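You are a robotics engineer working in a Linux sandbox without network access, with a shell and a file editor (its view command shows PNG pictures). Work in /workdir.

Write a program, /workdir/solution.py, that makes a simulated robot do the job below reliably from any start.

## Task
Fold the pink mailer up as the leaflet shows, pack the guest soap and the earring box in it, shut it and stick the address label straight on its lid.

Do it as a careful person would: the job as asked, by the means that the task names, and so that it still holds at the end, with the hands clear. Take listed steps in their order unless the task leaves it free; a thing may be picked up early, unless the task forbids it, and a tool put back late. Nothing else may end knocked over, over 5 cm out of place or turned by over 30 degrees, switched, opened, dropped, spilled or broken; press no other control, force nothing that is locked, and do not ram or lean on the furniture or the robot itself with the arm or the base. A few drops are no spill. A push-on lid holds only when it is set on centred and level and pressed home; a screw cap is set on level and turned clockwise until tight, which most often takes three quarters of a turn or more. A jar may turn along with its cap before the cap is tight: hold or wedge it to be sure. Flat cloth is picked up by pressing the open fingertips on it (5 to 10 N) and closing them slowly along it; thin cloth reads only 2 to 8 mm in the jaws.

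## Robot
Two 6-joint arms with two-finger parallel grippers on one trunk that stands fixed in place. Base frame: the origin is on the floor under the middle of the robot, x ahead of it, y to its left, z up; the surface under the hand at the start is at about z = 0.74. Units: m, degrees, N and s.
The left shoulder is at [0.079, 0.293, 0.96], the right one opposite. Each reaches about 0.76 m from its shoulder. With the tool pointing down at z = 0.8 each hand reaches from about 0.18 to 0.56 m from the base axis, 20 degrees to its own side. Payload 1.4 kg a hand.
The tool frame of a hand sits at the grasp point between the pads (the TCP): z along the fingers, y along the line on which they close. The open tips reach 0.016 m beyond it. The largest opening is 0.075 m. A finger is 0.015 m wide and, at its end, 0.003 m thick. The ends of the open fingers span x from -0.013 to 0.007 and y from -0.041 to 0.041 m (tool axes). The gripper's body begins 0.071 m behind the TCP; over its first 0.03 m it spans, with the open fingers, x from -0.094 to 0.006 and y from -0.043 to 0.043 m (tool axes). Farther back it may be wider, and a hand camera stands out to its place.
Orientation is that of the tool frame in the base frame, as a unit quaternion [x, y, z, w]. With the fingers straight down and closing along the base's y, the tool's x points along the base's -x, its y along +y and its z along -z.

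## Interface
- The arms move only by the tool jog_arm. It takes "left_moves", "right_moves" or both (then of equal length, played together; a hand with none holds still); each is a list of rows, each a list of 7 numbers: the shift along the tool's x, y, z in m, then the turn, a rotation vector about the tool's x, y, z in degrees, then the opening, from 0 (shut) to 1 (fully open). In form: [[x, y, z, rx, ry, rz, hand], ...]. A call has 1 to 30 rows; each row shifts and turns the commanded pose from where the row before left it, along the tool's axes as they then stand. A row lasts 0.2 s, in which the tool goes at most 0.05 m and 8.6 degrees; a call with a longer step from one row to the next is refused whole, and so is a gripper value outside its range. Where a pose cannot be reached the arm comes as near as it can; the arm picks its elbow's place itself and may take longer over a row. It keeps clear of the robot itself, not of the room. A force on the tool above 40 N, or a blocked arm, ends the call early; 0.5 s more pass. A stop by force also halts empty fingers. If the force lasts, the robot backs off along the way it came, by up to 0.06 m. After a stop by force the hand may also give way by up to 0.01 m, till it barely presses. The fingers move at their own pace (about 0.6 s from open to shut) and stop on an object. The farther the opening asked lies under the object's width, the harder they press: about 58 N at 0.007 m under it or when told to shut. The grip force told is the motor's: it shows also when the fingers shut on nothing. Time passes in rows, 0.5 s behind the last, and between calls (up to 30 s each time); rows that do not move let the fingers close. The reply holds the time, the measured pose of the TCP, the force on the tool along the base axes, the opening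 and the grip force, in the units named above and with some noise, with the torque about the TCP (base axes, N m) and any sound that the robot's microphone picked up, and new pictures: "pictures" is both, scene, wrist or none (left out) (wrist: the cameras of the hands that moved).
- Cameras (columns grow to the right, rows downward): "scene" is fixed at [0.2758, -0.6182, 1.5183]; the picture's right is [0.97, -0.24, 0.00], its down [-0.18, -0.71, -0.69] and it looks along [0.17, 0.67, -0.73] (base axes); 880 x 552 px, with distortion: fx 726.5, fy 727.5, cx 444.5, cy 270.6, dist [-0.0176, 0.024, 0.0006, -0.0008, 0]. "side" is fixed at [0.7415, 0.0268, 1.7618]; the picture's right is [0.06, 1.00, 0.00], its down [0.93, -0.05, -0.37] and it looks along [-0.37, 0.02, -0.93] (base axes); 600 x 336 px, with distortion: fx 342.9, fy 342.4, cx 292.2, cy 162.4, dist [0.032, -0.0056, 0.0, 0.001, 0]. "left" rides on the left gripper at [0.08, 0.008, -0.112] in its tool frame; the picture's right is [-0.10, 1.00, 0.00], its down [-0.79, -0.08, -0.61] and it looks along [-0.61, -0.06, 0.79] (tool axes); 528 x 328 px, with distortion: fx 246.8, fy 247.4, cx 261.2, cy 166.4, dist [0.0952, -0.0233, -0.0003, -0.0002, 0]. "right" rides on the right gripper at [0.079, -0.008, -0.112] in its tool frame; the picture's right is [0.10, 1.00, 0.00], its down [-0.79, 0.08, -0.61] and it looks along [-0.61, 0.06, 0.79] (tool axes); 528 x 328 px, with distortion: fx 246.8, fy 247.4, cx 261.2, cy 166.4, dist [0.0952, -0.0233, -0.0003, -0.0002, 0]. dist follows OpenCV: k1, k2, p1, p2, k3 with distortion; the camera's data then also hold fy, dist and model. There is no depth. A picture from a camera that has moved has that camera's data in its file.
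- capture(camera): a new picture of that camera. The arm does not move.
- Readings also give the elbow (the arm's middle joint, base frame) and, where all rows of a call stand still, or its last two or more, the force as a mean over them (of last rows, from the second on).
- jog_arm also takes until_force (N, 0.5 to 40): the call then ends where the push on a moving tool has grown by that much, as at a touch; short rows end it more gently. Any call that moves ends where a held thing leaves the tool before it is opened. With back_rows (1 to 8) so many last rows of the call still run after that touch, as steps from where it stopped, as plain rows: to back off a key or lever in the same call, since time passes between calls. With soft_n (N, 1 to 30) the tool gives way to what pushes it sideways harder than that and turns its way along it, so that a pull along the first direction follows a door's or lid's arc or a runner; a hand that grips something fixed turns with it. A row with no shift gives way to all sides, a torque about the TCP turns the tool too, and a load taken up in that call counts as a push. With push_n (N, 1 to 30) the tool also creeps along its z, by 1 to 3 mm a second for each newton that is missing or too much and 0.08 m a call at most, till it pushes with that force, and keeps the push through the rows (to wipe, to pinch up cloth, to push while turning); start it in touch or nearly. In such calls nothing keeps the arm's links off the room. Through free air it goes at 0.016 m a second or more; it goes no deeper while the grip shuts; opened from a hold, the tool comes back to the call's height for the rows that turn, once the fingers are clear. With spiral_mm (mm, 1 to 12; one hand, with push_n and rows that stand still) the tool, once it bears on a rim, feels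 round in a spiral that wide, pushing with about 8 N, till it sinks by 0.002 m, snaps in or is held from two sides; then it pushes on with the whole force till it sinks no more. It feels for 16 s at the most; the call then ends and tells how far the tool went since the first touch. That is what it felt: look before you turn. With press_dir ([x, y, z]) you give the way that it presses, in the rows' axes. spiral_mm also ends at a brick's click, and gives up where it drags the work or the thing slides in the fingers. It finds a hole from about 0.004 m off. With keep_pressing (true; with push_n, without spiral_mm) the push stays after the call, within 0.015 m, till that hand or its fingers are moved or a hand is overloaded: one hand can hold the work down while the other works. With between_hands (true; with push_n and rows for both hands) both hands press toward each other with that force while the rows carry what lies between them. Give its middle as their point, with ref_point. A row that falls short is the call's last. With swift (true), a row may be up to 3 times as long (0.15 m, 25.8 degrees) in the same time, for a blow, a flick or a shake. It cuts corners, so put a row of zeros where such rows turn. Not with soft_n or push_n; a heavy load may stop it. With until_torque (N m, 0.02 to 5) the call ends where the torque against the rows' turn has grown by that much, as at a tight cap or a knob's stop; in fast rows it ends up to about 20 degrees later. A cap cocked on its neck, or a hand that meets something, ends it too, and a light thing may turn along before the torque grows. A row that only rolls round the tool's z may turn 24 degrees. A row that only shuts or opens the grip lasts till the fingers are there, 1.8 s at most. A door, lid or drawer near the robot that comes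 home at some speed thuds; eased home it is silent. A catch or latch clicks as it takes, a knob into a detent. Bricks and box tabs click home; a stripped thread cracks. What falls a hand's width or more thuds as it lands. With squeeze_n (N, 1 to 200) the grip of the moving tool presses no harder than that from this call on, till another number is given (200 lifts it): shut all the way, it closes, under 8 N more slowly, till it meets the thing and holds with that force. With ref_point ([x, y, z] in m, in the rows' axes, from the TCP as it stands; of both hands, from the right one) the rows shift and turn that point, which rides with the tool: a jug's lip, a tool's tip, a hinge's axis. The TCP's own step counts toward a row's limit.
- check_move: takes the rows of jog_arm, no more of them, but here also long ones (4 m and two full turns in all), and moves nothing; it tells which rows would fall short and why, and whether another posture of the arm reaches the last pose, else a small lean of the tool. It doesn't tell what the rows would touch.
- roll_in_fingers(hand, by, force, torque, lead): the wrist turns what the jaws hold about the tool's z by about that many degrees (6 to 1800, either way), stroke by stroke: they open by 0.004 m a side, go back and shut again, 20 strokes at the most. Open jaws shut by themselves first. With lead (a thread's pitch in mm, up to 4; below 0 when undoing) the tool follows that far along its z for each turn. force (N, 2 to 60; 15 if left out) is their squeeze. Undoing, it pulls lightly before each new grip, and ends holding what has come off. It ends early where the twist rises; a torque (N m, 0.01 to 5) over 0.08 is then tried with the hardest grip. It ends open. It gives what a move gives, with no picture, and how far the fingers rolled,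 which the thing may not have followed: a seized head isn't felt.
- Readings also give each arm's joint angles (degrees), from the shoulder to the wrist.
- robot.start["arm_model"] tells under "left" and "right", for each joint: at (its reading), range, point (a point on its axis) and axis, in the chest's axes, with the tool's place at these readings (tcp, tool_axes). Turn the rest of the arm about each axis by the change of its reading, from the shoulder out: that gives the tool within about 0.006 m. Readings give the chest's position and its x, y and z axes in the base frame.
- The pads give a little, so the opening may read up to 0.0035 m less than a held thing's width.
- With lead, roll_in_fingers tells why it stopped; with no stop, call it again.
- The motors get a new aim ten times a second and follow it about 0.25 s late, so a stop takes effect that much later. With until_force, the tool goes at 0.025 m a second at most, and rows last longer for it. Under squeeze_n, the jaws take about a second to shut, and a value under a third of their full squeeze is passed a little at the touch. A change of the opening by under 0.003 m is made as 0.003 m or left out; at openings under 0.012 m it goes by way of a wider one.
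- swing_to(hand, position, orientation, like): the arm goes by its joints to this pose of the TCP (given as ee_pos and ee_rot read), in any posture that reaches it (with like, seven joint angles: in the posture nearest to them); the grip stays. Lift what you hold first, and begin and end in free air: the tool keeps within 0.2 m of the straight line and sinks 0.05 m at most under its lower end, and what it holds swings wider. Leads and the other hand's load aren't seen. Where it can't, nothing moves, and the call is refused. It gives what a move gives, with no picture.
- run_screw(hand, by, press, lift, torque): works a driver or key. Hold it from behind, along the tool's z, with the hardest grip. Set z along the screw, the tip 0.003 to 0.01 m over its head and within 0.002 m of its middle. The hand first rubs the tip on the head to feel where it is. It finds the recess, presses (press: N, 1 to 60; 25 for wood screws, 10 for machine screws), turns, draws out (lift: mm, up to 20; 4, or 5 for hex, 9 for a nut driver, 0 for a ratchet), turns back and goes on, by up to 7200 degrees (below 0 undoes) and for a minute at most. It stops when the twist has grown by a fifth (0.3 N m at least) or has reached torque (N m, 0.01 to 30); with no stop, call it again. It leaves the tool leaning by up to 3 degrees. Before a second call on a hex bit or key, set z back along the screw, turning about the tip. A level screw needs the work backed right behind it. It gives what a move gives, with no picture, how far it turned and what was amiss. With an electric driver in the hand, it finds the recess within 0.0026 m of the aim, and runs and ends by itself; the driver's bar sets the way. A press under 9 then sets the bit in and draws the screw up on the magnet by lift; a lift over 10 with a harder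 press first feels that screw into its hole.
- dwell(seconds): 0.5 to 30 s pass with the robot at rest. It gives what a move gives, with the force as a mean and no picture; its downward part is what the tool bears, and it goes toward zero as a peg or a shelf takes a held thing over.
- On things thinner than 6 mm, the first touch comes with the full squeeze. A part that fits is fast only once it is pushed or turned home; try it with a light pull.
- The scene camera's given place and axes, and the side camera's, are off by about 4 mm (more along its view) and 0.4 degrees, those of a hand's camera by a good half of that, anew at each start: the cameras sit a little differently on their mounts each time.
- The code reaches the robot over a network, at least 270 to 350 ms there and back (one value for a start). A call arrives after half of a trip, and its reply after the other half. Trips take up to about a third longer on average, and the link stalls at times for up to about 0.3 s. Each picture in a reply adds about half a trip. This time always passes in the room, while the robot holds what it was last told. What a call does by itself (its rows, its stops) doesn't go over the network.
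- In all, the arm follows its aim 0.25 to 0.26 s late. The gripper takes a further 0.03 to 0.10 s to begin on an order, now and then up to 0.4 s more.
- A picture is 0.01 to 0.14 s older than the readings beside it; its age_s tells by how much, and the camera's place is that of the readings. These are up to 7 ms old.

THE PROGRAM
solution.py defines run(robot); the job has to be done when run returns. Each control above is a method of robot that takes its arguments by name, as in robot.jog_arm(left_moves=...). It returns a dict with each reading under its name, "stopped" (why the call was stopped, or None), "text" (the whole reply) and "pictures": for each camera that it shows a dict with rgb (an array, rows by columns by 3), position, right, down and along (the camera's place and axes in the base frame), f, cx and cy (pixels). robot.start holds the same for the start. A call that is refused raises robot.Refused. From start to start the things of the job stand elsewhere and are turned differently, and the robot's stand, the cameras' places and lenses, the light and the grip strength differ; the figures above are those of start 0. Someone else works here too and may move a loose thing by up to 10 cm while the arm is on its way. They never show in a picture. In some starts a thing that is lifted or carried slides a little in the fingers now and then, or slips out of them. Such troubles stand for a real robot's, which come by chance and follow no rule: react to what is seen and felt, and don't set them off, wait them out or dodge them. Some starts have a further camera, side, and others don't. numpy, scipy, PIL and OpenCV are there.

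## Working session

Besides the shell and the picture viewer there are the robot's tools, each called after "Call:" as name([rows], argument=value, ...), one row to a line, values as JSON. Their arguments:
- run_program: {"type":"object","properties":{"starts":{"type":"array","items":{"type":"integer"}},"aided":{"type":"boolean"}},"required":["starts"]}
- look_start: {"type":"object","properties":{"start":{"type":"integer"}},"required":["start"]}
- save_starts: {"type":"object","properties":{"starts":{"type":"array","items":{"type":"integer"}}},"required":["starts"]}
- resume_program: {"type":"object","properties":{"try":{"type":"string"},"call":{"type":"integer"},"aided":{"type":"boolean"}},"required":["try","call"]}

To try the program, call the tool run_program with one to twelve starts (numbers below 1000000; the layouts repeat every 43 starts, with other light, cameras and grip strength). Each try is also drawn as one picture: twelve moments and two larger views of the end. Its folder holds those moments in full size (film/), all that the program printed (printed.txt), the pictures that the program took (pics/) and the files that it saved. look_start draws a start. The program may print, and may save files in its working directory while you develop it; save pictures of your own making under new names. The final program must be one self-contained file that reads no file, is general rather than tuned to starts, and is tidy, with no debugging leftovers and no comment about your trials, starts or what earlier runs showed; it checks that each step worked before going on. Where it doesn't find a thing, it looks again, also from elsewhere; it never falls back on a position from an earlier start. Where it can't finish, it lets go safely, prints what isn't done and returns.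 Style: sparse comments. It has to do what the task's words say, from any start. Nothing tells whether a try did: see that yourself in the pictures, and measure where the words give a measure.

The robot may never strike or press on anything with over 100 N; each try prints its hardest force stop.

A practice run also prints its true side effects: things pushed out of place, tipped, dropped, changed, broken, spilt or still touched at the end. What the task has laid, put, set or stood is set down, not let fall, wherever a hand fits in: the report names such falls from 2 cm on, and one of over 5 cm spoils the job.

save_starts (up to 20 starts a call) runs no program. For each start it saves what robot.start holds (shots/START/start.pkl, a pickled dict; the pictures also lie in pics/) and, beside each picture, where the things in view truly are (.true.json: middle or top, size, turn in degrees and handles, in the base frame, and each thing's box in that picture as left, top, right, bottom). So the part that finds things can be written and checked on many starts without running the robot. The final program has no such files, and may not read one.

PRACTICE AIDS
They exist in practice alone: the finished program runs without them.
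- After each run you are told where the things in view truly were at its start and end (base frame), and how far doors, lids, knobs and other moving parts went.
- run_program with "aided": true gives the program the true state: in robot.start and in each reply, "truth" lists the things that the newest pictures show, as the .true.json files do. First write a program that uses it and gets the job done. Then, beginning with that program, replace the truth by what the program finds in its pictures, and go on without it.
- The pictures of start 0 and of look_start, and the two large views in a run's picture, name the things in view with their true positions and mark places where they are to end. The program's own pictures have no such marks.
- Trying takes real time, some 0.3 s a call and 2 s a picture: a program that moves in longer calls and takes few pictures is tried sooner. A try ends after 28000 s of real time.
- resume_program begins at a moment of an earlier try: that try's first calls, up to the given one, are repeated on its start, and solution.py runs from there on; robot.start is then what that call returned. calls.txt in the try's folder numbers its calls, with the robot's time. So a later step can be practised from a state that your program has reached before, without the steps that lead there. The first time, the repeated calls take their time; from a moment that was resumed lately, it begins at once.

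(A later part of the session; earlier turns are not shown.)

```bash
cd /workdir && sed -n 1,340p dev/core.py
```

```text
import itertools
import re

import cv2
import numpy as np
from scipy.ndimage import grey_erosion, map_coordinates
from scipy.spatial.transform import Rotation

# Lengths are in mm and angles in degrees. The mailer's frame has its origin on the table under
# the middle of the base, X to the right and Y toward the lid.
HANDS = ("left", "right")
OTHER = {"left": "right", "right": "left"}
SIDE = {"left": -1, "right": 1}
TABLE = 740.0
X, Y, Z = np.eye(3)
OPEN = 75.0
CARD = 3.0


class Trouble(Exception):
    pass


class Unreachable(Trouble):
    pass


class Blocked(Trouble):
    pass


def vec(*v):
    return np.array(v, float)


def unit(v):
    return np.asarray(v, float) / np.linalg.norm(v)


def sin(a):
    return np.sin(np.radians(a))


def cos(a):
    return np.cos(np.radians(a))


def wrap(a, period=360.0):
    return (a + period / 2) % period - period / 2


def rot(v):
    return cv2.Rodrigues(np.radians(np.asarray(v, float)))[0]


def rotvec(R):
    return np.degrees(cv2.Rodrigues(R)[0].ravel())


def pose(p=(0, 0, 0), R=None):
    T = np.eye(4)
    T[:3, 3] = p
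    if R is not None:
        T[:3, :3] = R
    return T


def inv(T):
    return pose(-T[:3, :3].T @ T[:3, 3], T[:3, :3].T)


def at(T, P):
    return np.asarray(P, float) @ T[:3, :3].T + T[:3, 3]


def about(point, v):
    R = rot(v)
    return pose(point - R @ point, R)


def nudge(x):
    return pose(x[:3], rot(x[3:]))


def offset(T):
    return np.r_[T[:3, 3], rotvec(T[:3, :3])]


def blend(A, B, s):
    R = A[:3, :3] @ rot(s * rotvec(A[:3, :3].T @ B[:3, :3]))
    return pose(A[:3, 3] + s * (B[:3, 3] - A[:3, 3]), R)


def flat_pose(x, y, yaw):
    return pose((x, y, TABLE), rot((0, 0, yaw)))


def yaw_of(T):
    return np.degrees(np.arctan2(T[1, 0], T[0, 0]))


def carried(T):
    """Turns a small shift and turn in T's frame into the same motion in T's parent frame."""
    R = T[:3, :3]
    A = np.zeros((6, 6))
    A[:3, :3] = A[3:, 3:] = R
    A[:3, 3:] = np.cross(T[:3, 3], R.T).T * np.pi / 180
    return A


# ---------------------------------------------------------------- the blank

def make_panels():
    def mirrored(half):
        return half + [(-x, y) for x, y in half[::-1] if x]

    def strip(a, b, ya, yb):
        return [(a, -ya), (b, -yb), (b, yb), (a, ya)]

    panels = {
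        "base": (None, None, None, strip(-93.3, 93.3, 51.5, 51.5)),
        "front": ("base", (0, -51.5), -X, mirrored(
            [(0, -102), (7, -105), (10, -112), (90, -112), (90, -51.5)])),
        "back": ("base", (0, 51.5), X, mirrored([(90, 51.5), (90, 112.4)])),
        "lid": ("back", (0, 112.4), X, mirrored([(82.1, 112.4), (82.1, 212.1)])),
        "tuck": ("lid", (0, 212.1), X, mirrored([(79, 212.1), (79, 250), (74, 262), (62, 267)])),
    }
    ear = [(90, 54), (135, 54), (139, 58), (139, 94), (114, 109), (90, 110)]
    wing = [(82.1, 113), (100, 118), (120, 133), (135, 158), (135, 188), (82.1, 205)]
    for hand, s in SIDE.items():
        for name, parent, x, shape in (
                ("front ear", "front", 90, [(a, -b) for a, b in ear[::-1]]),
                ("back ear", "back", 90, ear),
                ("wing", "lid", 82.1, wing),
                ("wall", "base", 93.3, strip(93.3, 154.3, 52, 52)),
                ("top", hand + " wall", 154.3, strip(154.3, 161.1, 50, 50)),
                ("inner", hand + " top", 161.1, strip(161.1, 221, 48, 46))):
            panels[f"{hand} {name}"] = (parent, (s * x, 0), -s * Y, [(s * a, b) for a, b in shape[::s]])
    return panels


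PANELS = make_panels()


def panel_poses(angles):
    T = {}
    for name, (parent, point, axis, _) in PANELS.items():
        if parent is None:
            T[name] = np.eye(4)
        else:
            T[name] = T[parent] @ about(vec(*point, CARD / 2), axis * angles.get(name, 0.0))
    return T


def panel_rim(shape, step=4.0, trim=3.0):
    P = np.c_[shape, np.full(len(shape), CARD)]
    rim = []
    for a, b in zip(P, np.roll(P, -1, 0)):
        t = unit(b - a)
        rim += [(a + t * s, t, np.cross(t, Z)) for s in np.arange(trim, np.linalg.norm(b - a) - trim + 1, step)]
    return np.array(rim)


def blank_outline():
    shapes = [np.array(panel[3], np.float32) for panel in PANELS.values()]
    rim, owner = [], []
    for name, panel in PANELS.items():
        for point in panel_rim(panel[3]):
            if all(cv2.pointPolygonTest(s, tuple((point[0] + 5 * point[2])[:2]), False) < 0 for s in shapes):
                rim.append(point)
                owner.append(name)
    return np.array(rim), np.array(owner)


OUTLINE, OWNER = blank_outline()

# Silhouette of an open finger (tool frame): its outer edge, then the far edge of its inner face.
FINGER_EDGES = ([(7, 55.3, -38), (7, 49.3, -24), (7, 43.9, -10), (7, 41.7, 4), (7, 40.5, 10)],
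                [(-7.8, 37.5, 12), (-18.2, 37.5, 0), (-27, 37.5, -14), (-37.5, 37.5, -30)])
FINGER_END = (5.4, 38.7, 16)
TIP = vec(-1, 0, 16)


# ---------------------------------------------------------------- pictures

class View:
    def __init__(self, picture):
        self.rgb = np.ascontiguousarray(picture["rgb"])
        axes = np.stack([picture["right"], picture["down"], picture["along"]], 1)
        self.T = pose(1000 * np.asarray(picture["position"]), Rotation.from_matrix(axes).as_matrix())
        self.focal = vec(picture["f"], picture.get("fy", picture["f"]))
        self.centre = vec(picture["cx"], picture["cy"])
        self.dist = list(picture.get("dist", [0.0] * 5))
        self.log = np.log(cv2.GaussianBlur(self.rgb.astype(np.float32), (0, 0), 0.7) + 12)
        self.light = self.log.mean(2)
        self.pink = self.log[..., 2] - self.log[..., 1]
        self.red = self.log[..., 0] - self.log[..., 1]
        self.dark = np.percentile(self.light, 80) - 0.65

    def colour(self, kind):
        """A picture that is above zero where it shows that kind of thing."""
        if kind == "card":
            return np.minimum(self.pink + 0.1, self.red - 0.13)
        if kind == "paper":
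            return np.minimum(self.pink + 0.16, self.red + 0.15)
        if kind == "label":
            return np.minimum(self.pink + 0.14, 0.11 - abs(self.red))
        if kind == "earring box":
            return -0.2 - self.red
        wood = self.pink[::4, ::4][(self.pink[::4, ::4] < -0.17) & (self.light[::4, ::4] > self.dark)]
        return np.clip(np.median(np.r_[wood, -0.3]), -0.38, -0.24) - 0.13 - self.pink

    def pixels(self, P):
        """Projects points given in the camera's frame."""
        z = np.maximum(P[..., 2], 1e-3)
        x, y = P[..., 0] / z, P[..., 1] / z
        k1, k2, p1, p2, k3 = self.dist
        r2 = np.minimum(x * x + y * y, 2.2)
        g = 1 + r2 * (k1 + r2 * (k2 + r2 * k3))
        u = np.stack([x * g + 2 * p1 * x * y + p2 * (r2 + 2 * x * x),
                      y * g + 2 * p2 * x * y + p1 * (r2 + 2 * y * y)], -1)
        return np.clip(u * self.focal + self.centre, -1e4, 1e4)

    def project(self, P):
        return self.pixels(at(inv(self.T), P))

    def sample(self, image, u):
        return map_coordinates(image, [u[..., 1], u[..., 0]], order=1, cval=np.nan)

    def from_above(self, image, grid):
        u = self.project(grid).astype(np.float32)
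        return cv2.remap(image, u[..., 0], u[..., 1], cv2.INTER_LINEAR, borderValue=(np.nan,) * 4)

    def edges(self, T, rim, reach, fingers=False):
        """Seeks the edge across each rim point (place, tangent, outward). T leads to the camera's frame."""
        Q = at(T, rim[:, 0])
        u = self.pixels(Q)
        n = (self.pixels(at(T, rim[:, 0] + rim[:, 1])) - u)[:, ::-1] * (1, -1)
        n *= np.sign(((self.pixels(at(T, rim[:, 0] + rim[:, 2])) - u) * n).sum(1))[:, None]
        n /= np.linalg.norm(n, axis=1)[:, None] + 1e-9
        s = np.arange(-reach - 2, reach + 2.01, 0.5)
        line = u[:, None] + n[:, None] * s[:, None]
        light = self.sample(self.light, line)
        if fingers:
            level = np.exp(light)
            drop = (level[:, 8:] - level[:, :-8]) / 250 * (light[:, :-8] < self.dark)
        else:
            pink = self.sample(self.pink, line)
            drop = (pink[:, :-8] - pink[:, 8:]) * (np.minimum(light[:, :-8], light[:, 8:]) > self.dark)
        drop = np.nan_to_num(drop)
        peak = drop.max(1)
        near = abs(np.arange(drop.shape[1]) - drop.argmax(1)[:, None]) < 7
        w = np.clip(drop - 0.6 * peak[:, None], 0, None) * near
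        miss = w @ s[4:-4] / (w.sum(1) + 1e-9)
        slope = np.stack([((self.pixels(at(nudge(e * 0.05), Q)) - u) * n).sum(1) / 0.05 for e in np.eye(6)], 1)
        return miss, slope, (peak > 0.17) & (abs(miss) < reach - 0.6)

    def fit(self, T, rim, reaches, spread, fingers=False):
        """Refines T. Returns it, its information matrix in the camera's frame and the points that agree."""
        prior = np.diag(1 / np.asarray(spread, float) ** 2) if np.ndim(spread) == 1 else spread
        T0 = T
        for reach in reaches:
            miss, slope, found = self.edges(T, rim, reach, fingers)
            gone = offset(T @ inv(T0))
            x = np.zeros(6)
            for _ in range(6):
                w = found / (1 + ((miss - slope @ x) / max(reach / 5, 0.5)) ** 2) / max(reach / 4, 1) ** 2
                info = slope.T @ (slope * w[:, None])
                x = np.linalg.solve(info + prior, slope.T @ (w * miss) - prior @ gone)
            T = nudge(x) @ T
        return T, info, found & (abs(miss - slope @ x) < 1.2)


def finger_rim():
    rim = []
    for edge, outward in zip(FINGER_EDGES, (Y, -Y)):
        edge = np.array(edge, float)
        for a, b in zip(edge[:-1], edge[1:]):
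            rim += [(a + s * (b - a), unit(b - a), outward) for s in (0.2, 0.5, 0.8)]
    rim = np.array(rim + [(FINGER_END, Y, Z)] * 3)
    return np.concatenate([rim, rim * (1, -1, 1)])


FINGERS = finger_rim()


# ---------------------------------------------------------------- arms

class Arm:
    JOINTS = [0, 1, 3, 4, 5, 6]
    STIFFNESS = vec(270, 400, 300, 17, 14, 9)

    def __init__(self, model, chest):
        pick = lambda key: np.array(model[key], float)[self.JOINTS]
        self.home, self.limits = pick("at"), pick("range")
        self.points = at(chest, 1000 * pick("point"))
        self.axes = np.array([chest[:3, :3] @ unit(a) for a in pick("axis")])
        axes = Rotation.from_matrix(np.array(model["tool_axes"]).T).as_matrix()
        self.tool = chest @ pose(1000 * np.array(model["tcp"]), axes)
        self.error = np.zeros(6)
        self.mount = np.eye(4)

    def chain(self, q):
        T, points, axes = np.eye(4), [], []
        for p, a, turn in zip(self.points, self.axes, q - self.home):
            points.append(at(T, p))
            axes.append(T[:3, :3] @ a)
            T = T @ about(p, a * turn)
        return T @ self.tool, np.array(points), np.array(axes)

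    def forward(self, q):
        return self.chain(q)[0]

    def guess(self, T):
        wrist = at(T, (-43, 0, -167))[:2] - self.points[0, :2]
        heading = np.degrees(np.arctan2(wrist[1], wrist[0]))
        roll = wrap(np.degrees(np.arctan2(-T[1, 0], -T[0, 0])) - heading)
        sense = np.sign(self.axes[0, 2])
        return vec(sense * heading, 35, 80, 50, 90, -sense * np.clip(roll, -110, 110))

    def solve(self, T, near=None):
        for q in ([] if near is None else [near]) + [self.guess(T)]:
            for _ in range(30):
                C, points, axes = self.chain(q)
                e = np.r_[T[:3, 3] - C[:3, 3], 3 * rotvec(T[:3, :3] @ C[:3, :3].T)]
                if e @ e < 0.003:
                    return q
                J = np.c_[np.radians(np.cross(axes, C[:3, 3] - points)), 3 * axes].T
                dq = np.linalg.solve(J.T @ J + 0.002 * np.eye(6), J.T @ e)
                q = np.clip(q + dq * min(1, 25 / abs(dq).max()), self.limits[:, 0] - 6, self.limits[:, 1] + 6)
        raise Unreachable("a pose is out of reach")

    def joints_for(self, T, near=None, margin=0.5):
        """The joint readings at which the tool truly is at T."""
        q = self.solve(T, near) - self.error
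        if (q < self.limits[:, 0] + margin).any() or (q > self.limits[:, 1] - margin).any():
            raise Unreachable("a pose lies beyond a joint's range")
        return q

    def room(self, q):
```

```bash
cd /workdir && sed -n 340,661p dev/core.py; cat dev/first.py; cat solution.py
```

```text
    def room(self, q):
        """How far the wrist, the gripper and its camera stay from the robot's own base."""
        T, points, _ = self.chain(q)
        parts = np.r_[points[3:], at(T, [(88, 0, -124), (-72, 24, -93), (-72, -24, -93)])]
        beyond = np.maximum(parts[:, [0, 2]] - (180, 863), 0)
        return (np.linalg.norm(beyond, axis=1) - (38, 36, 33, 20, 24, 24)).min()

    def hull(self, q):
        """Balls (centres, radii) that cover the hand and the forearm."""
        T, points, _ = self.chain(q)
        hand = np.array([(-1, 0, 12, 6), (-12, 0, -20, 18), (-18, 0, -55, 28), (-55, 0, -60, 24), (88, 0, -124, 20),
                         (40, 0, -124, 10), (-43, 0, -120, 33), *((x, y, -93, 24) for x in (-16, -72) for y in (-24, 24))])
        links = [a + s * (b - a) for a, b in zip(points[2:], points[3:]) for s in (0.25, 0.5, 0.75, 1)]
        return np.r_[at(T, hand[:, :3]), links], np.r_[hand[:, 3], [37] * len(links)]

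    def strain(self, q, force, tip, moment):
        """How far the soft joints' aim has to lead for the tool's tip to exert that force and moment."""
        T, points, axes = self.chain(q + self.error)
        return np.degrees((np.cross(axes, at(T, tip) - points) @ force / 1000 + axes @ moment) / self.STIFFNESS)

    def truly(self, q, reading):
        return self.forward(q + self.error) @ inv(self.forward(q)) @ reading


class Calibration:
    """Finds each arm's joint errors and camera seat from its pictures of the blank and of its own fingers."""

    def __init__(self, arms):
        self.arms = arms
        self.seat = {h: (np.diag([1 / 2.3 ** 2] * 3 + [1 / 0.3 ** 2] * 3), np.zeros(6)) for h in HANDS}
        self.sights, self.places, self.priors = [], [], []

    def new_place(self, M, spread):
        self.places.append(M)
        self.priors.append((M, 1 / np.asarray(spread, float) ** 2))

    def add_fingers(self, hand, view, reading):
        T0 = inv(view.T) @ reading
        T, info, good = view.fit(T0, FINGERS, (9, 5, 3), [2.3] * 3 + [0.3] * 3, fingers=True)
        if good.sum() > 20:
            H, b = self.seat[hand]
            self.seat[hand] = (H + info / 8, b + info / 8 @ offset(T0 @ inv(T)))

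    def add(self, hand, q, given, T, info):
        floor = carried(pose((0, 0, 130)))
        floor = floor @ np.diag([0.6 ** 2] * 3 + [0.2 ** 2] * 3) @ floor.T
        weight = np.linalg.inv(np.linalg.inv(info / 6 + 1e-6 * np.eye(6)) + floor)
        self.sights.append((hand, q, given, T, weight, len(self.places) - 1))

    def solve(self):
        size = 25 + 3 * len(self.places)
        for turn_no in range(4):
            H, b = np.zeros((size, size)), np.zeros(size)
            for k, hand in enumerate(HANDS):
                arm, (seat, pull) = self.arms[hand], self.seat[hand]
                joints, mount = slice(12 * k, 12 * k + 6), slice(12 * k + 6, 12 * k + 12)
                H[joints, joints] = np.diag(1 / vec(1, 2, 2.5, 3, 3, 3) ** 2)
                b[joints] = -H[joints, joints] @ arm.error
                H[mount, mount] = seat
                b[mount] = pull - seat @ offset(arm.mount)
            H[24, 24] = 1 / 1.5 ** 2
            b[24] = (TABLE - self.places[0][2, 3]) * H[24, 24]
            for i, (M, (M0, weight)) in enumerate(zip(self.places, self.priors)):
                place = slice(25 + 3 * i, 28 + 3 * i)
                H[place, place] = np.diag(weight)
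                b[place] = weight * offset(inv(M) @ M0)[[0, 1, 5]]
            self.misfit = []
            for hand, q, given, T, weight, i in self.sights:
                arm, k = self.arms[hand], HANDS.index(hand)
                C = arm.truly(q, given) @ arm.mount
                _, points, axes = arm.chain(q + arm.error)
                local = carried(inv(C))
                J = np.zeros((6, size))
                J[:, 12 * k:12 * k + 6] = local @ np.c_[np.radians(np.cross(points, axes)), axes].T
                J[:, 12 * k + 6:12 * k + 12] = np.eye(6)
                J[:, [25 + 3 * i, 26 + 3 * i, 27 + 3 * i, 24]] = -carried(inv(C) @ self.places[i])[:, [0, 1, 5, 2]]
                e = offset(inv(C) @ self.places[i] @ inv(T))
                self.misfit.append(e @ weight @ e)
                if turn_no > 1:
                    weight = weight / (1 + self.misfit[-1] / 25)
                H += J.T @ weight @ J
                b += J.T @ weight @ e
            x = np.linalg.solve(H, b)
            for k, hand in enumerate(HANDS):
                self.arms[hand].error = self.arms[hand].error + x[12 * k:12 * k + 6]
                self.arms[hand].mount = self.arms[hand].mount @ nudge(x[12 * k + 6:12 * k + 12])
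            for i, (dx, dy, turn) in enumerate(x[25:].reshape(-1, 3)):
                self.places[i] = self.places[i] @ nudge(vec(dx, dy, x[24], 0, 0, turn))
        self.covariance = np.linalg.inv(H)
        return self.places[-1]


def table_grid(centre, half, cell, height):
    x = np.arange(-half, half + cell / 2, cell)
    gx, gy = np.meshgrid(centre[0] + x, centre[1] + x)
    return np.stack([gx, gy, np.full_like(gx, TABLE + height)], -1)


def rectangle(x, y):
    return [(-x, -y), (x, -y), (x, y), (-x, y)]


def evidence(view, kind, grid):
    """Per cell of the grid: +1 on that colour, -1 on anything else that is lit, 0 where hidden or unseen."""
    image = np.where(view.light > view.dark, np.where(view.colour(kind) > 0, 1, -1), 0).astype(np.float32)
    return np.nan_to_num(view.from_above(image, grid))


def match(seen, grid, shapes, yaws, border=20):
    """The best score and pose of the shapes on a map of evidence."""
    cell = grid[0, 1, 0] - grid[0, 0, 0]
    half = int((max(np.linalg.norm(shape, axis=1).max() for shape in shapes) + border) / cell) + 1
    padded = np.pad(seen, half).astype(np.float32)
    best = (-np.inf,)
    for yaw in yaws:
        mask = np.zeros((2 * half + 1,) * 2, np.uint8)
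        R = rot((0, 0, yaw))[:2, :2]
        for shape in shapes:
            cv2.fillPoly(mask, [np.round(16 * (np.array(shape) @ R.T / cell + half)).astype(np.int32)], 1, shift=4)
        ring = cv2.dilate(mask, np.ones((int(2 * border / cell) | 1,) * 2, np.uint8))
        score = cv2.matchTemplate(padded, 2.0 * mask.astype(np.float32) - ring, cv2.TM_CCORR) / ring.sum()
        j, i = np.unravel_index(score.argmax(), score.shape)
        if score[j, i] > best[0]:
            best = (score[j, i], flat_pose(*grid[j, i, :2], yaw))
    return best


def match_blank(view, grid, yaws):
    return match(evidence(view, "card", grid), grid, [panel[3] for panel in PANELS.values()], yaws)


# ---------------------------------------------------------------- moving

def facing(point, body):
    """Tool axes with the fingers along point and the gripper's body, opposite its camera, toward body."""
    z = unit(point)
    x = unit(z * (z @ body) - body)
    return np.c_[x, np.cross(z, x), z]


def leaning(*tilts):
    """The fingers' direction: down, tilted by each (direction, angle)."""
    return unit(sum((np.asarray(d) * sin(a) / cos(a) for d, a in tilts), -Z))


def finger_tip(R, side, gap, x=-1.0):
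    """The end of the inner face of the finger that lies toward side."""
    return vec(x, np.sign(R[:, 1] @ side) * gap / 2, 16)


def placed(M, p, R, tip=TIP):
    return M @ pose(np.asarray(p, float) - R @ tip, R)


class Rig:
    def __init__(self, robot):
        self.robot = robot
        self.reply = robot.start
        axes = Rotation.from_matrix(np.array(self.reply["chest axes"]).T).as_matrix()
        chest = pose(1000 * np.array(self.reply["chest position"]), axes)
        self.arms = {h: Arm(self.reply["arm_model"][h], chest) for h in HANDS}
        self.aim = {h: self.reading(h) for h in HANDS}
        self.gap = {h: OPEN for h in HANDS}
        self.adrift = set()
        self.clicks = 0

    def reading(self, hand):
        return pose(1000 * np.array(self.reply[hand + "_ee_pos"]),
                    Rotation.from_quat(self.reply[hand + "_ee_rot"]).as_matrix())

    def joints(self, hand):
        return np.array(self.reply[hand + "_joint angles"], float)[Arm.JOINTS]

    def width(self, hand):
        return 1000 * self.reply[hand + "_width"]

    def tool(self, hand):
        return self.arms[hand].truly(self.joints(hand), self.reading(hand))

    def command(self, hand, T, force=(0, 0, 0), tip=TIP, moment=(0, 0, 0)):
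        arm = self.arms[hand]
        q = arm.joints_for(T, self.joints(hand))
        lead = arm.strain(q, force, tip, moment)
        while abs(lead).max() > 0.5 and arm.room(q + lead) < 3:
            lead *= 0.85
        return arm.forward(q + lead)

    def reaches(self, hand, *poses, room=5):
        arm = self.arms[hand]
        try:
            for T in poses:
                q = arm.joints_for(T, margin=3)
                arm.solve(pose(8 * unit(T[:3, 3] - arm.points[1])) @ T, q)
                if arm.room(q) < room:
                    return False
        except Unreachable:
            return False
        return True

    def balls(self, hand, T):
        return self.arms[hand].hull(self.arms[hand].joints_for(T))

    def apart(self, left, right):
        """The clearance between the arms with their tools at these poses."""
        (a, ra), (b, rb) = self.balls("left", left), self.balls("right", right)
        return (np.linalg.norm(a[:, None] - b, axis=2) - ra[:, None] - rb).min()

    def eased(self, hand, T, most=40):
        """T, with the fingers leaning away from or toward the shoulder as far as is needed to reach it."""
        tip = at(T, TIP)
        outward = unit((tip - self.arms[hand].points[0]) * (1, 1, 0))
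        for lean in sorted(range(-most, most + 1, 4), key=lambda a: abs(a - 1)):
            leant = about(tip, np.cross(outward, Z) * lean) @ T
            if self.reaches(hand, leant):
                return leant
        raise Unreachable("a place is out of reach")

    def play(self, paths, gaps=None, rest=0, pictures="none", **options):
        """Runs rows of commanded poses. Returns False if a held thing left the fingers on the way."""
        gaps = gaps or {}
        paths = {h: list(paths.get(h) or [self.aim[h]]) for h in HANDS if h in paths or h in gaps}
        count = max(len(p) for p in [*paths.values(), *map(np.atleast_1d, gaps.values())]) + rest
        pad = lambda items: list(items) + [items[-1]] * (count - len(items))
        paths = {h: pad(p) for h, p in paths.items()}
        gaps = {h: pad(np.atleast_1d(gaps.get(h, self.gap[h]))) for h in paths}
        done, kept = 0, True
        while done < count:
            part, rows = {}, {}
            for h, path in paths.items():
                part[h] = [self.aim[h]]
                for T in path[done:done + 30]:
                    d = offset(inv(part[h][-1]) @ T)
                    share = min(1, 49 / (np.linalg.norm(d[:3]) + 1e-9), 8.5 / (np.linalg.norm(d[3:]) + 1e-9))
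                    part[h].append(part[h][-1] @ nudge(share * d))
                steps = [offset(inv(a) @ b) / (1000, 1000, 1000, 1, 1, 1) for a, b in zip(part[h], part[h][1:])]
                rows[h + "_moves"] = [[*map(float, s), float(np.clip(g / OPEN, 0, 1))]
                                      for s, g in zip(steps, gaps[h][done:])]
            row = min(count - done, 30)
            self.reply = self.robot.jog_arm(**rows, pictures=pictures if done + row == count else "none", **options)
            self.clicks += "click" in str(self.reply.get("heard", ""))
            why = self.reply["stopped"] or "".join(str(v) for k, v in self.reply.items() if "out of reach" in k)
            named = re.search(r"row (\d+)", why)
            row = min(row, int(named.group(1))) if named else row
            done += row
            for h in paths:
                self.gap[h] = gaps[h][done - 1]
                self.aim[h] = self.reading(h) if why else part[h][row]
            if why:
                self.adrift |= set(HANDS)
                kept = False
                if "left the tool" not in why:
                    raise Blocked(why)
        return kept

    def settle(self):
        """After a stop the commanded pose is known only roughly; a swing in free air sets it anew."""
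        for hand in sorted(self.adrift):
            T = self.aim[hand]
            try:
                self.reply = self.robot.swing_to(
                    hand=hand, position=list(T[:3, 3] / 1000), like=list(self.reply[hand + "_joint angles"]),
                    orientation=list(Rotation.from_matrix(T[:3, :3]).as_quat()))
            except self.robot.Refused:
                continue
            self.adrift.discard(hand)

    def line(self, hand, commands, step=35.0, turn=8.0, start=None):
        path, last = [], self.aim[hand] if start is None else start
        for T in commands:
            d = offset(inv(last) @ T)
            n = max(1, int(np.ceil(max(np.linalg.norm(d[:3]) / step, np.linalg.norm(d[3:]) / turn) - 1e-6)))
            path += [blend(last, T, (i + 1) / n) for i in range(n)]
            last = T
        return path

    def route(self, hand, poses, step=35.0, turn=8.0, start=None):
        return self.line(hand, [self.command(hand, T) for T in poses], step, turn, start)

    def move(self, hand, poses, gap=None, step=35.0, **options):
        return self.play({hand: self.route(hand, poses, step)}, None if gap is None else {hand: gap}, **options)

    def swing(self, hand, T, start=None):
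        """Rows to T on which the tool goes straight and the wrist rolls the way that its range allows."""
        arm = self.arms[hand]
        start = self.aim[hand] if start is None else start
        a, b = arm.solve(start, self.joints(hand)), arm.joints_for(T)
        end = arm.forward(b)
        for n in range(1, 80):
            d = offset(inv(start) @ end)
            if n < max(np.linalg.norm(d[:3]) / 45, np.linalg.norm(d[3:]) / 8.3):
                continue
            path = [start] + [arm.forward(a + (b - a) * (i + 1) / n) for i in range(n)]
            for i, P in enumerate(path[1:]):
                P[2, 3] = max(P[2, 3], start[2, 3] + (end[2, 3] - start[2, 3]) * (i + 1) / n - 3)
            steps = np.array([offset(inv(p) @ q) for p, q in zip(path, path[1:])])
            if np.linalg.norm(steps[:, :3], axis=1).max() < 48 and np.linalg.norm(steps[:, 3:], axis=1).max() < 8.5:
                return path[1:]
        raise Unreachable("no way to a pose")

    def rise(self, hand, height, step=30.0):
        lack = height - at(self.tool(hand), TIP)[2]
        return self.route(hand, [self.eased(hand, pose(Z * lack) @ self.tool(hand))], step) if lack > 8 else []

    def cross(self, hand, T, height, step=30.0, start=None):
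        """Rows across at a clear height and down to T."""
        above = self.eased(hand, pose(Z * max(0, height - at(T, TIP)[2])) @ T)
        path = self.swing(hand, above, start)
        return path if np.allclose(above, T) else path + self.route(hand, [T], step, start=path[-1])

    def view(self, camera):
        picture = self.reply.get("pictures", {}).get(camera)
        return View(picture if picture is not None else self.robot.capture(camera=camera)["pictures"][camera])

    def look(self, camera):
        """A picture with its camera's true place."""
        view = self.view(camera)
        if camera in HANDS:
            view.T = self.camera(camera, view)
        return view

    def camera(self, hand, view):
        return self.arms[hand].truly(self.joints(hand), view.T) @ self.arms[hand].mount
"aided top level for experiments"
from job import *
from harness import *
fake=lambda j:isinstance(j.robot.rb,Fake)
SETS={'fold_back_ear':lambda h:{h+' back ear':90},'crease_back':lambda h:{'back':20},'fold_front':lambda h:{'front':88,'back':8},'fold_front_ear':lambda h:{h+' front ear':90},
      'crease_side':lambda h:{h+' wall':35},'roll_side':lambda h:{h+' wall':90,h+' top':85,h+' inner':95},'raise_back':lambda h:{'back':87},'fold_lid_flaps':lambda:{'tuck':88,'left wing':90,'right wing':90},'shut_lid':lambda h:{'lid':90},'scoop':None}
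class Dev(Aided):
    def note(j,e):
        j.robot.say('TROUBLE',str(e)[:110],[f'{x.name}:{x.lineno}' for x in traceback.extract_tb(e.__traceback__)][1:5]); return e
    def locate(j):
        if not fake(j):
            pics=j.reply.get('pictures') or {}
            for c in (*HANDS,'scene'):
                if c not in pics: r=j.robot.capture(camera=c)
            t=truth_of(r)[0]
            if t is not None: j.M=j.bias@flat_pose(1000*t['centre'][0],1000*t['centre'][1],t['yaw'])
            elif true_M(j) is not None: j.M=j.bias@true_M(j)
        j.angles={**{n:0 for n in PANELS},**j.robot.A}
    def truth(j,n):
        t=j.robot.O.get(n) or common.load(startno()%43)[1][n]
        return j.bias@flat_pose(1000*t['centre'][0],1000*t['centre'][1],t['yaw']+90*(n=='guest soap'))
    def spot(j,n):
        if not fake(j): j.things[n]=j.truth(n)
    def spot_label(j):
        if fake(j): return
        rim=panel_rim(rectangle(45,33),3); rim[:,0,2]=0; v=j.look('right'); v.pink=v.log.min(2); v.dark=-9
        T,_,good=v.fit(inv(v.T)@j.feeder@pose((0,0,75.3)),rim,(22,12,6,3,3),[15]*3+[2]*3); P=v.T@T
        M=pose(P[:3,3]-Z*75,rot(Z*yaw_of(P))); j.robot.say('   label fit',offset(inv(j.feeder)@M),good.mean()); j.feeder=M
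    def survey(j):
        if fake(j):
            j.look=lambda h:View(j.robot.start['pictures']['scene'])
        super().survey(); j.__dict__.pop('look',None)
        j.things={n:j.truth(n) for n in THINGS}; j.feeder=j.truth('address label'); j.robot.say('   leaflet',at(j.leaflet,(0,0,0))[:2],round(yaw_of(j.leaflet)))
def faked(cls):
    "in dry runs the ops are taken to work"
    for n,f in SETS.items():
        if f is None: continue
        def wrap_(n=n,f=f,old=getattr(cls,n)):
            def g(j,*a):
                if n=='fold_front': j.robot.A['front']=0
                r=old(j,*a); j.robot.A.update(f(*a)); j.locate(); return r
            g.__name__=n; return g
        setattr(cls,n,wrap_())
    oc=cls.carry
    def carry(j,st,pin,cr,R,keys):
        if cr.length==60.5: j.robot.A['front']=keys[-1][0]
        return oc(j,st,pin,cr,R,keys)
    cls.carry=carry; cls.clicked=lambda j:True; cls.check_hold=lambda *a:0; cls.trim_back=lambda *a:0
    Stroke.rebase=lambda s,t=0:s; Stroke.stay=lambda s:0; Stroke.touched=lambda s,h:0; Stroke.reached=lambda s:s.p
    op=cls.put
    def put(j,n,st,h): j.width=lambda h:THINGS[n][0]; op(j,n,st,h); del j.width
    cls.put=put
    orb=cls.raise_back
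    def rb(j,h): j.robot.A['back']=88; return orb(j,h)
    cls.raise_back=rb
def attempt(j,f,*a,**k):
    try: f(*a,**k); ok=True
    except Trouble as e: j.note(e); ok=False
    for _ in range(2):
        try: j.clear(); break
        except Trouble as e: j.robot.say('TROUBLE clear',e)
    return ok
def label(j):
    take,lay,M=j.label_plan(); j.robot.say('   plan',take[:,2]*10,take[:,0]*10,M[:2,3],round(yaw_of(M)))
    attempt(j,j.until,lambda:not j.astray(M,20,7),j.bring_box,M)
    j.take_label(take); j.lay_label(lay); j.clear(); j.smooth_label()
def script(j,frm=0):
    if fake(j) and not hasattr(type(j),'isfaked'): faked(type(j)); type(j).isfaked=1
    say=lambda t:j.robot.say('##',t,j.M[:2,3],round(yaw_of(j.M)))
    if frm<=0:
        j.find_blank(); j.calibrate(); j.lock(); j.locate(); j.survey(); j.clear(); j.arrange(); say(f'arranged for {j.work[:2,3]} {yaw_of(j.work):.0f}')
    if frm<=1:
        try: j.make_creases()
        except Trouble as e:
            j.note(e)
            if j.angles['front']<75: return
            j.robot.A['front']=j.angles['front']=90; j.make_creases()
        say('creased')
    if frm<=2: attempt(j,j.build_walls); say('walls')
    if min(j.angles['left wall'],j.angles['right wall'])<80: return
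    if frm<=3:
        for n in THINGS:
            inside=lambda:(abs((inv(j.M)@j.things[n])[:2,3])<(70,35)).all()
            def pack(): 
                try: j.pack(n)
                finally: j.robot.capture(camera='scene'); j.spot(n)
            attempt(j,j.until,inside,pack,tries=2)
        say('packed')
    if frm<=4: attempt(j,j.fold_lid_flaps); say('flaps')
    if frm<=5 and min(j.angles[n] for n in('tuck','left wing','right wing'))>60: attempt(j,j.shut_lid,'left'); say('shut')
    if j.angles['lid']>70: attempt(j,label,j); say('labelled')
import sys; sys.path.insert(0,'/workdir/dev')
from first import *
class J(Dev,Job): pass
def run(robot): runjob(robot,J,script)
```

```bash
cd /workdir && cat dev/harness.py; cat dev/pics.py dev/show.py dev/common.py dev/dry.py; cat /tmp/all.sh; ls runs | tail -15
```

```text
"dev only: logging proxy, offline stand-in, clearance model"
import sys,os,time,pickle,glob,traceback; sys.path.insert(0,'/workdir/dev')
from core import *
import common
np.set_printoptions(suppress=True,precision=1,linewidth=220)
AB={'front wall':'front','back wall':'back','lid':'lid','tuck flap':'tuck'}
for h in HANDS:
    for a,b in (('front ear','front ear'),('back ear','back ear'),('lid wing','wing'),('outer wall','wall'),('wall top','top'),('inner wall','inner')): AB[f'{h} {a}']=f'{h} {b}'
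short=lambda n:(''.join(w[0] for w in n.split()).upper()+('g' if 'wing' in n else '')) if ' ' in n else n[0].upper()
def startno():
    m=re.search(r'start(\d+)',os.getcwd()); return int(m.group(1)) if m else 20
def truth_of(r):
    A={};M=None;O={}
    for t in r.get('truth') or []:
        n=t['name']
        if n=='pink mailer': M=t
        elif n.startswith('pink mailer ') and 'now' in t: A[AB.get(n[12:],n[12:])]=t['now']
        else: O[n]=t
    return M,A,O
def capsules(arm,q,gap):
    T,P,ax=arm.chain(q); C=[]; g=gap/2
    t=lambda *p:at(T,p)
    for s in (1,-1):
        C+=[('tip',t(-1,s*(g+2),12),t(-8,s*(g+4),-12),4),('finger',t(-8,s*(g+5),-15),t(-15,s*(g+10),-62),13),('finger',t(-18,s*(g+4),-15),t(-62,s*(g+8),-66),10)]
        C+=[('body',t(-16,s*24,-93),t(-72,s*24,-93),24)]
    C+=[('cam',t(80,0,-112),t(88,0,-124),20),('stalk',t(0,0,-125),t(80,0,-122),8),('motor',t(-43,0,-115),P[5],33),('j5',P[5],P[4],36),('j4',P[4],P[3],38),('fore',P[3],P[2],36),('upper',P[2],P[1],40)]
    return C
def segd(a,b,c,d):
    s=np.linspace(0,1,12)[:,None]; P=a+(b-a)*s; e=d-c; u=np.clip((P-c)@e/(e@e+1e-9),0,1); return np.linalg.norm(P-c-u[:,None]*e,axis=1).min()
def clearance(arms,q,gap):
    L,R=[capsules(arms[h],q[h],gap[h]) for h in HANDS]
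    A,B=[np.array([[c[1],c[2]] for c in C]) for C in (L,R)]; ra,rb=[np.array([c[3] for c in C]) for C in (L,R)]
    P=A[:,None,:1]+(A[:,None,1:]-A[:,None,:1])*np.linspace(0,1,12)[:,None]; c=B[None,:,:1]; e=B[None,:,1:]-c
    u=np.clip(((P-c)*e).sum(-1,keepdims=True)/((e*e).sum(-1,keepdims=True)+1e-9),0,1); D=np.linalg.norm(P-c-u*e,axis=-1).min(-1)-ra[:,None]-rb
    lk=np.array([c[0] in('j4','j5','fore','motor') for c in L]); D=D-10*(lk[:,None]&lk)
    i,k=np.unravel_index(D.argmin(),D.shape); best=(round(D[i,k]),L[i][0],R[k][0])
    for h in HANDS: best=min(best,(round(arms[h].room(q[h]))+25,h,'BASE'))
    return best
class Proxy:
    def __init__(s,robot,n0=0):
        s.rb=robot; s.start=robot.start; s.Refused=robot.Refused; s.n=n0; s.log=[]; s.f=open('log.txt','w'); s.job=None; s.t0=time.time(); s.M=None; s.A={}; s.O=truth_of(robot.start)[2]; s.seen={}; s.last=robot.start; s.states={}
        s.log.append(dict(robot.start,n=n0,tag='start',M=None))
    def say(s,*a): print(*a,file=s.f,flush=True)
    def __getattr__(s,name):
        def call(**k):
            s.snap()
            r=getattr(s.rb,name)(**k); s.n+=1; s.note(name,r,k); return r
        return call
    def snap(s):
        j=s.job
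        if j is not None:
            try: s.states[s.n]=pickle.dumps({k:v for k,v in j.__dict__.items() if k not in('robot','reply')})
            except Exception as e: pass
    def note(s,name,r,k):
        st=[f for f in traceback.extract_stack() if not f.filename.endswith('harness.py') and f.name not in('play','move','<module>','run','<lambda>','view','_run_code','_run_module_code','run_path','_run_module_as_main')]
        tag=f'{st[-1].name}:{st[-1].lineno}' if st else ''
        if 'left_ee_pos' in r: s.last=r
        M,A,O=truth_of(r); s.A.update(A); j=s.job; out=[f"{s.n} {s.last['clock']:.0f}s {tag}"]; Mj=getattr(j,'M',None)
        if j is not None and Mj is not None and name!='capture':
            keep=j.reply; j.reply=s.last
            for h in HANDS:
                if h+'_moves' in k or name!='jog_arm':
                    out.append(f"{h[0]}{at(inv(Mj)@j.tool(h),TIP)} F{np.round(Mj[:3,:3].T@np.array(s.last[h+'_contact_force'])).astype(int)} w{j.width(h):.1f}")
            j.reply=keep
        if M is not None and Mj is not None:
            d=inv(Mj)@flat_pose(1000*M['centre'][0],1000*M['centre'][1],M['yaw']); out.append(f"M({d[0,3]:.0f},{d[1,3]:.0f},{yaw_of(d):.0f}"+(f",t{M['tilt']})" if M['tilt'] else ')'))
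        s.O.update(O)
        for n,t in O.items():
            if n in('guest soap','earring box','address label','label feeder') and Mj is not None:
                d=inv(Mj)@getattr(j,'bias',np.eye(4))@pose(1000*np.array(t['centre']),rot(Z*t['yaw'])); w=f"{n.split()[-1]}({d[0,3]:.0f},{d[1,3]:.0f},{d[2,3]:.0f},{yaw_of(d):.0f},t{t['tilt']})"
                key=(tuple(np.round(t['centre'],3)),round(t['yaw']),t['tilt'])
                if s.seen.setdefault(n,key)!=key: out.append(w); s.seen[n]=key
        out.append(' '.join(f"{short(n)}={v:.0f}" for n,v in sorted(A.items())))
        if r.get('stopped'): out.append('STOP '+r['stopped'][11:75])
        for key,v in r.items():
            if 'reach' in key or 'heard' in key or 'sound' in key or 'hits' in key or 'microphone' in key: out.append(f'!! {key[:22]}: {str(v)[:150]}')
        s.say(*out); s.log.append(dict({**s.last,'pictures':{}},**r,n=s.n,tag=tag,M=Mj,wall=time.time()-s.t0,kw=k,A=dict(s.A)))
    def close(s):
        s.snap(); s.say('wall',round(time.time()-s.t0)); pickle.dump(s.log,open('log.pkl','wb')); pickle.dump(s.states,open('states.pkl','wb'))
def runjob(robot,cls,script,resume=None):
    p=Proxy(robot,resume[1] if resume else 0)
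    if resume:
        j=cls.__new__(cls); j.__dict__.update(pickle.loads(pickle.load(open(f'/workdir/runs/{resume[0]}/states.pkl','rb'))[resume[1]])); j.robot=p; j.reply=robot.start
        if 'left_ee_pos' not in j.reply: j.reply=p.last=[e for e in pickle.load(open(f'/workdir/runs/{resume[0]}/log.pkl','rb')) if e['n']==resume[1]][0]
    else: j=cls(p)
    p.job=j
    if isinstance(robot,Fake): cls.sight=lambda *a,**k:None
    try: script(j)
    except Exception:
        p.say(traceback.format_exc()[-900:])
        if isinstance(robot,Fake): traceback.print_exc()
    p.close()
class Fake:
    "arms follow the rows exactly; reports reach and arm-arm clearance"
    class Refused(Exception): pass
    worst=(999,); warn=24
    def __init__(s,start,resume=None):
        st,T=common.load(start%43); s.start=dict(st); s.pics=st['pictures']; rig=Rig(s); s.arms=rig.arms; s.T=dict(rig.aim); s.n=0
        if resume:
            s.start=dict([e for e in pickle.load(open(f'/workdir/runs/{resume[0]}/log.pkl','rb')) if e['n']==resume[1]][0]); s.n=resume[1]
            S=pickle.loads(pickle.load(open(f'/workdir/runs/{resume[0]}/states.pkl','rb'))[resume[1]]); s.T=dict(S['aim']); s.arms=S['arms']
        s.r={k:v for k,v in s.start.items() if k.startswith(HANDS) and 'reach' not in k}; s.r.update(clock=0,pictures={},stopped=None); s.trace=[]
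    def jog_arm(s,**k):
        r=dict(s.r); s.n+=1; n=max(len(k.get(h+'_moves',[])) for h in HANDS); q={h:np.array(r[h+'_joint angles'])[Arm.JOINTS] for h in HANDS}; worst=(999,); assert 0<n<=30
        for i in range(n):
            for h in HANDS:
                if h+'_moves' not in k: continue
                row=np.array(k[h+'_moves'][i]); assert np.linalg.norm(row[:3])<=0.05 and (np.linalg.norm(row[3:6])<=8.6),row
                s.T[h]=s.T[h]@nudge(row[:6]*[1000,1000,1000,1,1,1]); r[h+'_width']=row[6]*0.075
                try: q[h]=s.arms[h].joints_for(s.T[h],q[h],-0.3) if not s.arms[h].error.any() else s.arms[h].solve(s.T[h],q[h])
                except Unreachable: print('SHORT',s.n,i,h,q[h])
            gap={h:r[h+'_width']*1000 for h in HANDS}; worst=min(worst,clearance(s.arms,q,gap)+(i,)); s.trace.append((s.n,dict(q),gap))
        s.worst=min(s.worst,worst)
        if worst[0]<s.warn: print('call',s.n,'clearance',worst)
        for h in HANDS: r[h+'_joint angles']=np.insert(q[h],2,0); r[h+'_ee_pos']=s.T[h][:3,3]/1000; r[h+'_ee_rot']=Rotation.from_matrix(s.T[h][:3,:3]).as_quat()
        r['clock']+=0.2*n+0.9; s.r=r; return r
    def capture(s,camera): return {'pictures':{camera:s.pics.get(camera,s.pics['scene'])}}
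    def dwell(s,seconds): return s.r
    def swing_to(s,**k): return s.r
def true_M(j):
    M,_,_=truth_of(j.reply)
    return None if M is None else flat_pose(1000*M['centre'][0],1000*M['centre'][1],M['yaw'])
class Aided:
    "locate() from the truth, shifted as the calibration saw it"
    def lock(j):
        T=true_M(j); j.bias=np.eye(4) if T is None else j.M@inv(T)
    def locate(j,*a,**k):
        if true_M(j) is not None: j.M=j.bias@true_M(j)
        j.angles={**{n:0 for n in PANELS},**j.robot.A}
    def lifted(j,name):
        A=j.robot.A; return sum(A.get(n,0) for n in ([name] if 'inner' not in name else [name[:-5]+x for x in('inner','top','wall')]))>12
"pics.py RUN n:cam n:cam ... [s=scale] [w=cols]"
import sys,pickle,numpy as np,cv2
L={e['n']:e for e in pickle.load(open(f'/workdir/runs/{sys.argv[1]}/log.pkl','rb'))}; o=dict(a.split('=') for a in sys.argv[2:] if '=' in a); sc=float(o.get('s',1)); ims=[]
for a in sys.argv[2:]:
    if '=' in a: continue
    n,c=a.split(':'); c={'l':'left','r':'right','s':'scene','d':'side'}[c]; p=L[int(n)]['pictures'].get(c)
    im=np.zeros((328,528,3),np.uint8) if p is None else np.ascontiguousarray(p['rgb']); im=cv2.resize(im,(int(528*sc),int(328*sc)),interpolation=cv2.INTER_CUBIC if sc>1 else cv2.INTER_AREA); cv2.putText(im,a,(4,14),0,.5,(255,255,0),1); ims.append(im)
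W=int(o.get('w',3)); ims+=[ims[0]*0]*(-len(ims)%W); cv2.imwrite('/workdir/out/a.png',np.vstack([np.hstack(ims[i:i+W]) for i in range(0,len(ims),W)])[...,::-1])
"show.py RUN [regex]: log lines with only the angles that changed"
import sys,glob,re
for d in sorted(glob.glob(f'/workdir/runs/{sys.argv[1]}*')):
    print('==',d.split('/')[-1]); last={}; cur={}
    for l in open(d+'/log.txt'):
        l=l.rstrip(); cur.update(re.findall(r' ([A-Za-z]{1,3})=(-?\d+)',l))
        if re.match(r'\d+ \d+s',l):
            ch={k:v for k,v in sorted(cur.items()) if abs(int(v)-int(last.get(k,0)))>1}
            l=re.sub(r' [A-Za-z]{1,3}=-?\d+','',l); l=re.sub(r'(-?\d+\.\d?)(?=[ \]])',lambda m:str(round(float(m.group(1)))),l); l=re.sub(r' +\]',']',re.sub(r'\[ +','[',re.sub(' +',' ',l)))
            l=re.sub(r'[lr]\[-?2[01]\d -?\d+ 1[34]\d\] F\[[^\]]*\] w7[45] ','',l)+' '+' '.join(f'{k}={v}' for k,v in ch.items())
            if len(sys.argv)<3 or re.search(sys.argv[2],l) or 'STOP' in l or '!!' in l: print(l[:230]); last.update(ch)
        elif len(sys.argv)<3 or not l.startswith('  ') or re.search(sys.argv[2],l): print(l[:230])
import json,glob,pickle,os,math
import numpy as np, cv2
def load(i):
    s=pickle.load(open(f'/workdir/shots/{i}/start.pkl','rb'))
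    T={}
    for f in glob.glob(f'/workdir/shots/{i}/pics/*.true.json'):
        for t in json.load(open(f))['things']: T[t['name']]=t
    return s,T
def project(c,P):
    P=np.asarray(P,float)
    d=P-np.asarray(c['position'])
    z=d@np.asarray(c['along']); x=d@np.asarray(c['right'])/z; y=d@np.asarray(c['down'])/z
    k1,k2,p1,p2,k3=c['dist']
    r2=x*x+y*y; g=1+k1*r2+k2*r2*r2+k3*r2**3
    xd=x*g+2*p1*x*y+p2*(r2+2*x*x); yd=y*g+p1*(r2+2*y*y)+2*p2*x*y
    bad=(z<0.02)|(r2>2.2)
    u=np.where(bad,-1e4,c['f']*xd+c['cx']); v=np.where(bad,-1e4,c['fy']*yd+c['cy'])
    return np.stack([u,v],-1)
def rectify(c,o,ex,ey,w,h,res):
    u,v=np.meshgrid(np.arange(w),np.arange(h))
    P=np.asarray(o)+res*((u-w/2)[...,None]*np.asarray(ex)+(v-h/2)[...,None]*np.asarray(ey))
    m=project(c,P).astype(np.float32)
    return cv2.remap(np.ascontiguousarray(c['rgb']),m[...,0],m[...,1],cv2.INTER_CUBIC)
def save(n,im): cv2.imwrite(n,im[...,::-1])
import sys,os; sys.path.insert(0,'/workdir/dev'); sys.path.insert(0,'/workdir')
import solution, harness
for n in sys.argv[1:]:
    os.makedirs(f'/tmp/d_start{n}',exist_ok=True); os.chdir(f'/tmp/d_start{n}')
    f=harness.Fake(int(n),getattr(solution,'RESS',{}).get(int(n))); solution.run(f); print(n,'calls',f.n,'sim time',round(f.r['clock']))
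cd /workdir; export OMP_NUM_THREADS=1
for n in "$@"; do python3 dev/dry.py $n > /tmp/dry_$n.txt 2>&1; done
052_start4
053_start4
054_start43
054_start44
054_start46
054_start47
054_start51
054_start56
054_start61
054_start63
054_start64
054_start68
054_start69
054_start76
zz
```

```bash
cd /workdir/runs && for d in $(ls -d 02[5-9]* 03* 04[4-9]* 05[0-3]*); do f=$d/log.txt; [ -f $f ] && echo $d $(stat -c '%y' $d | cut -c9-16) first=$(grep -m1 -E '^[0-9]+ [0-9]+s' $f | cut -d' ' -f1,2) last=$(grep -E '^[0-9]+ [0-9]+s' $f | tail -1 | cut -d' ' -f1,2) $(tail -1 $f); done | awk '{print}' | tail -42; ls 054_start47; grep -h '##' 054_start*/log.txt | head -0; for d in 054*; do echo $d $(grep -B1 '##' $d/log.txt | grep -E '^[0-9]+ |##' | awk '/^##/{printf "%s@%s ", $2, p} /^[0-9]/{p=$1"/"$2}'); done
```

```text
025_start20 28 15:37 first=1 2s last=58 173s wall 562
025_start4 28 15:44 first=1 2s last=126 354s wall 1007
026_start18 28 16:22 first=104 294s last=125 357s wall 313
027_start18 28 16:33 first=104 294s last=119 330s wall 278
028_start20 28 17:00 first=1 2s last=28 76s wall 399
028_start33 28 17:00 first=1 2s last=28 75s wall 388
028_start38 28 16:58 first=1 2s last=13 40s wall 181
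028_start4 28 16:57 first=1 2s last=13 42s wall 178
029_start106 28 17:28 first=1 2s last=15 42s wall 145
029_start149 28 17:29 first=1 2s last=20 51s wall 165
029_start192 28 17:27 first=1 2s last=9 30s wall 89
029_start20 28 17:28 first=1 2s last=15 43s wall 141
029_start235 28 17:28 first=1 2s last=15 43s wall 160
029_start63 28 17:28 first=1 2s last=15 46s wall 168
030_start20 28 17:43 first=1 2s last=32 75s wall 491
030_start33 28 17:44 first=1 2s last=24 59s wall 436
030_start38 28 17:43 first=1 2s last=30 70s wall 451
030_start4 28 17:44 first=1 2s last=34 79s wall 541
031_start4 28 17:52 first=9 29s last=12 34s wall 31
032_start4 28 17:55 first=9 29s last=18 42s wall 68
033_start4 28 17:57 first=9 29s last=14 37s wall 46
034_start4 28 18:02 first=9 29s last=17 45s wall 90
035_start4 28 18:06 first=9 29s last=18 45s wall 59
036_start4 28 18:10 first=9 30s last=26 69s wall 139
037_start4 28 18:15 first=9 29s last=18 52s wall 109
038_start4 28 18:20 first=9 30s last=18 47s wall 96
039_start4 28 18:28 first=9 30s last=16 46s wall 85
044_start13 28 21:39 first=1 2s last=135 392s wall 1962
044_start18 28 21:41 first=1 2s last=150 434s wall 2101
044_start21 28 21:41 first=1 2s last=143 432s wall 2047
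044_start25 28 21:39 first=1 2s last=132 386s wall 1899
044_start36 28 21:41 first=1 2s last=144 420s wall 2099
044_start4 28 21:39 first=1 2s last=127 389s wall 1967
045_start4 28 22:17 first=79 263s last=91 290s wall 157
046_start4 28 22:26 first=79 260s last=92 292s wall 204
047_start4 28 22:40 first=79 260s last=115 351s wall 502
048_start4 28 22:57 first=79 260s last=118 363s wall 739
049_start4 28 23:23 first=79 260s last=118 365s wall 1093
050_start4 28 23:35 first=79 260s last=90 295s wall 315
051_start13 29 00:07 first=87 271s last=97 302s wall 271
052_start4 29 00:33 first=79 260s last=122 379s wall 1345
053_start4 29 01:01 first=79 260s last=134 404s wall 1207
calls.txt
film
film.png
log.pkl
log.txt
pics
printed.txt
solution.py
states.pkl
054_start43 arranged@23/61s creased@106/291s walls@167/425s packed@203/499s flaps@223/560s
054_start44 arranged@23/58s
054_start46 arranged@68/157s
054_start47 arranged@24/58s creased@107/277s walls@168/411s packed@202/480s flaps@222/538s shut@238/575s
054_start51
054_start56 arranged@15/38s creased@99/268s walls@148/381s packed@180/448s flaps@200/507s
054_start61 arranged@34/84s creased@124/332s walls@179/454s packed@215/526s flaps@235/584s
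054_start63 arranged@24/60s creased@93/250s walls@148/381s packed@194/474s flaps@214/534s shut@230/572s
054_start64
054_start68 arranged@23/56s creased@102/265s walls@187/461s
054_start69
054_start76 arranged@32/80s
```

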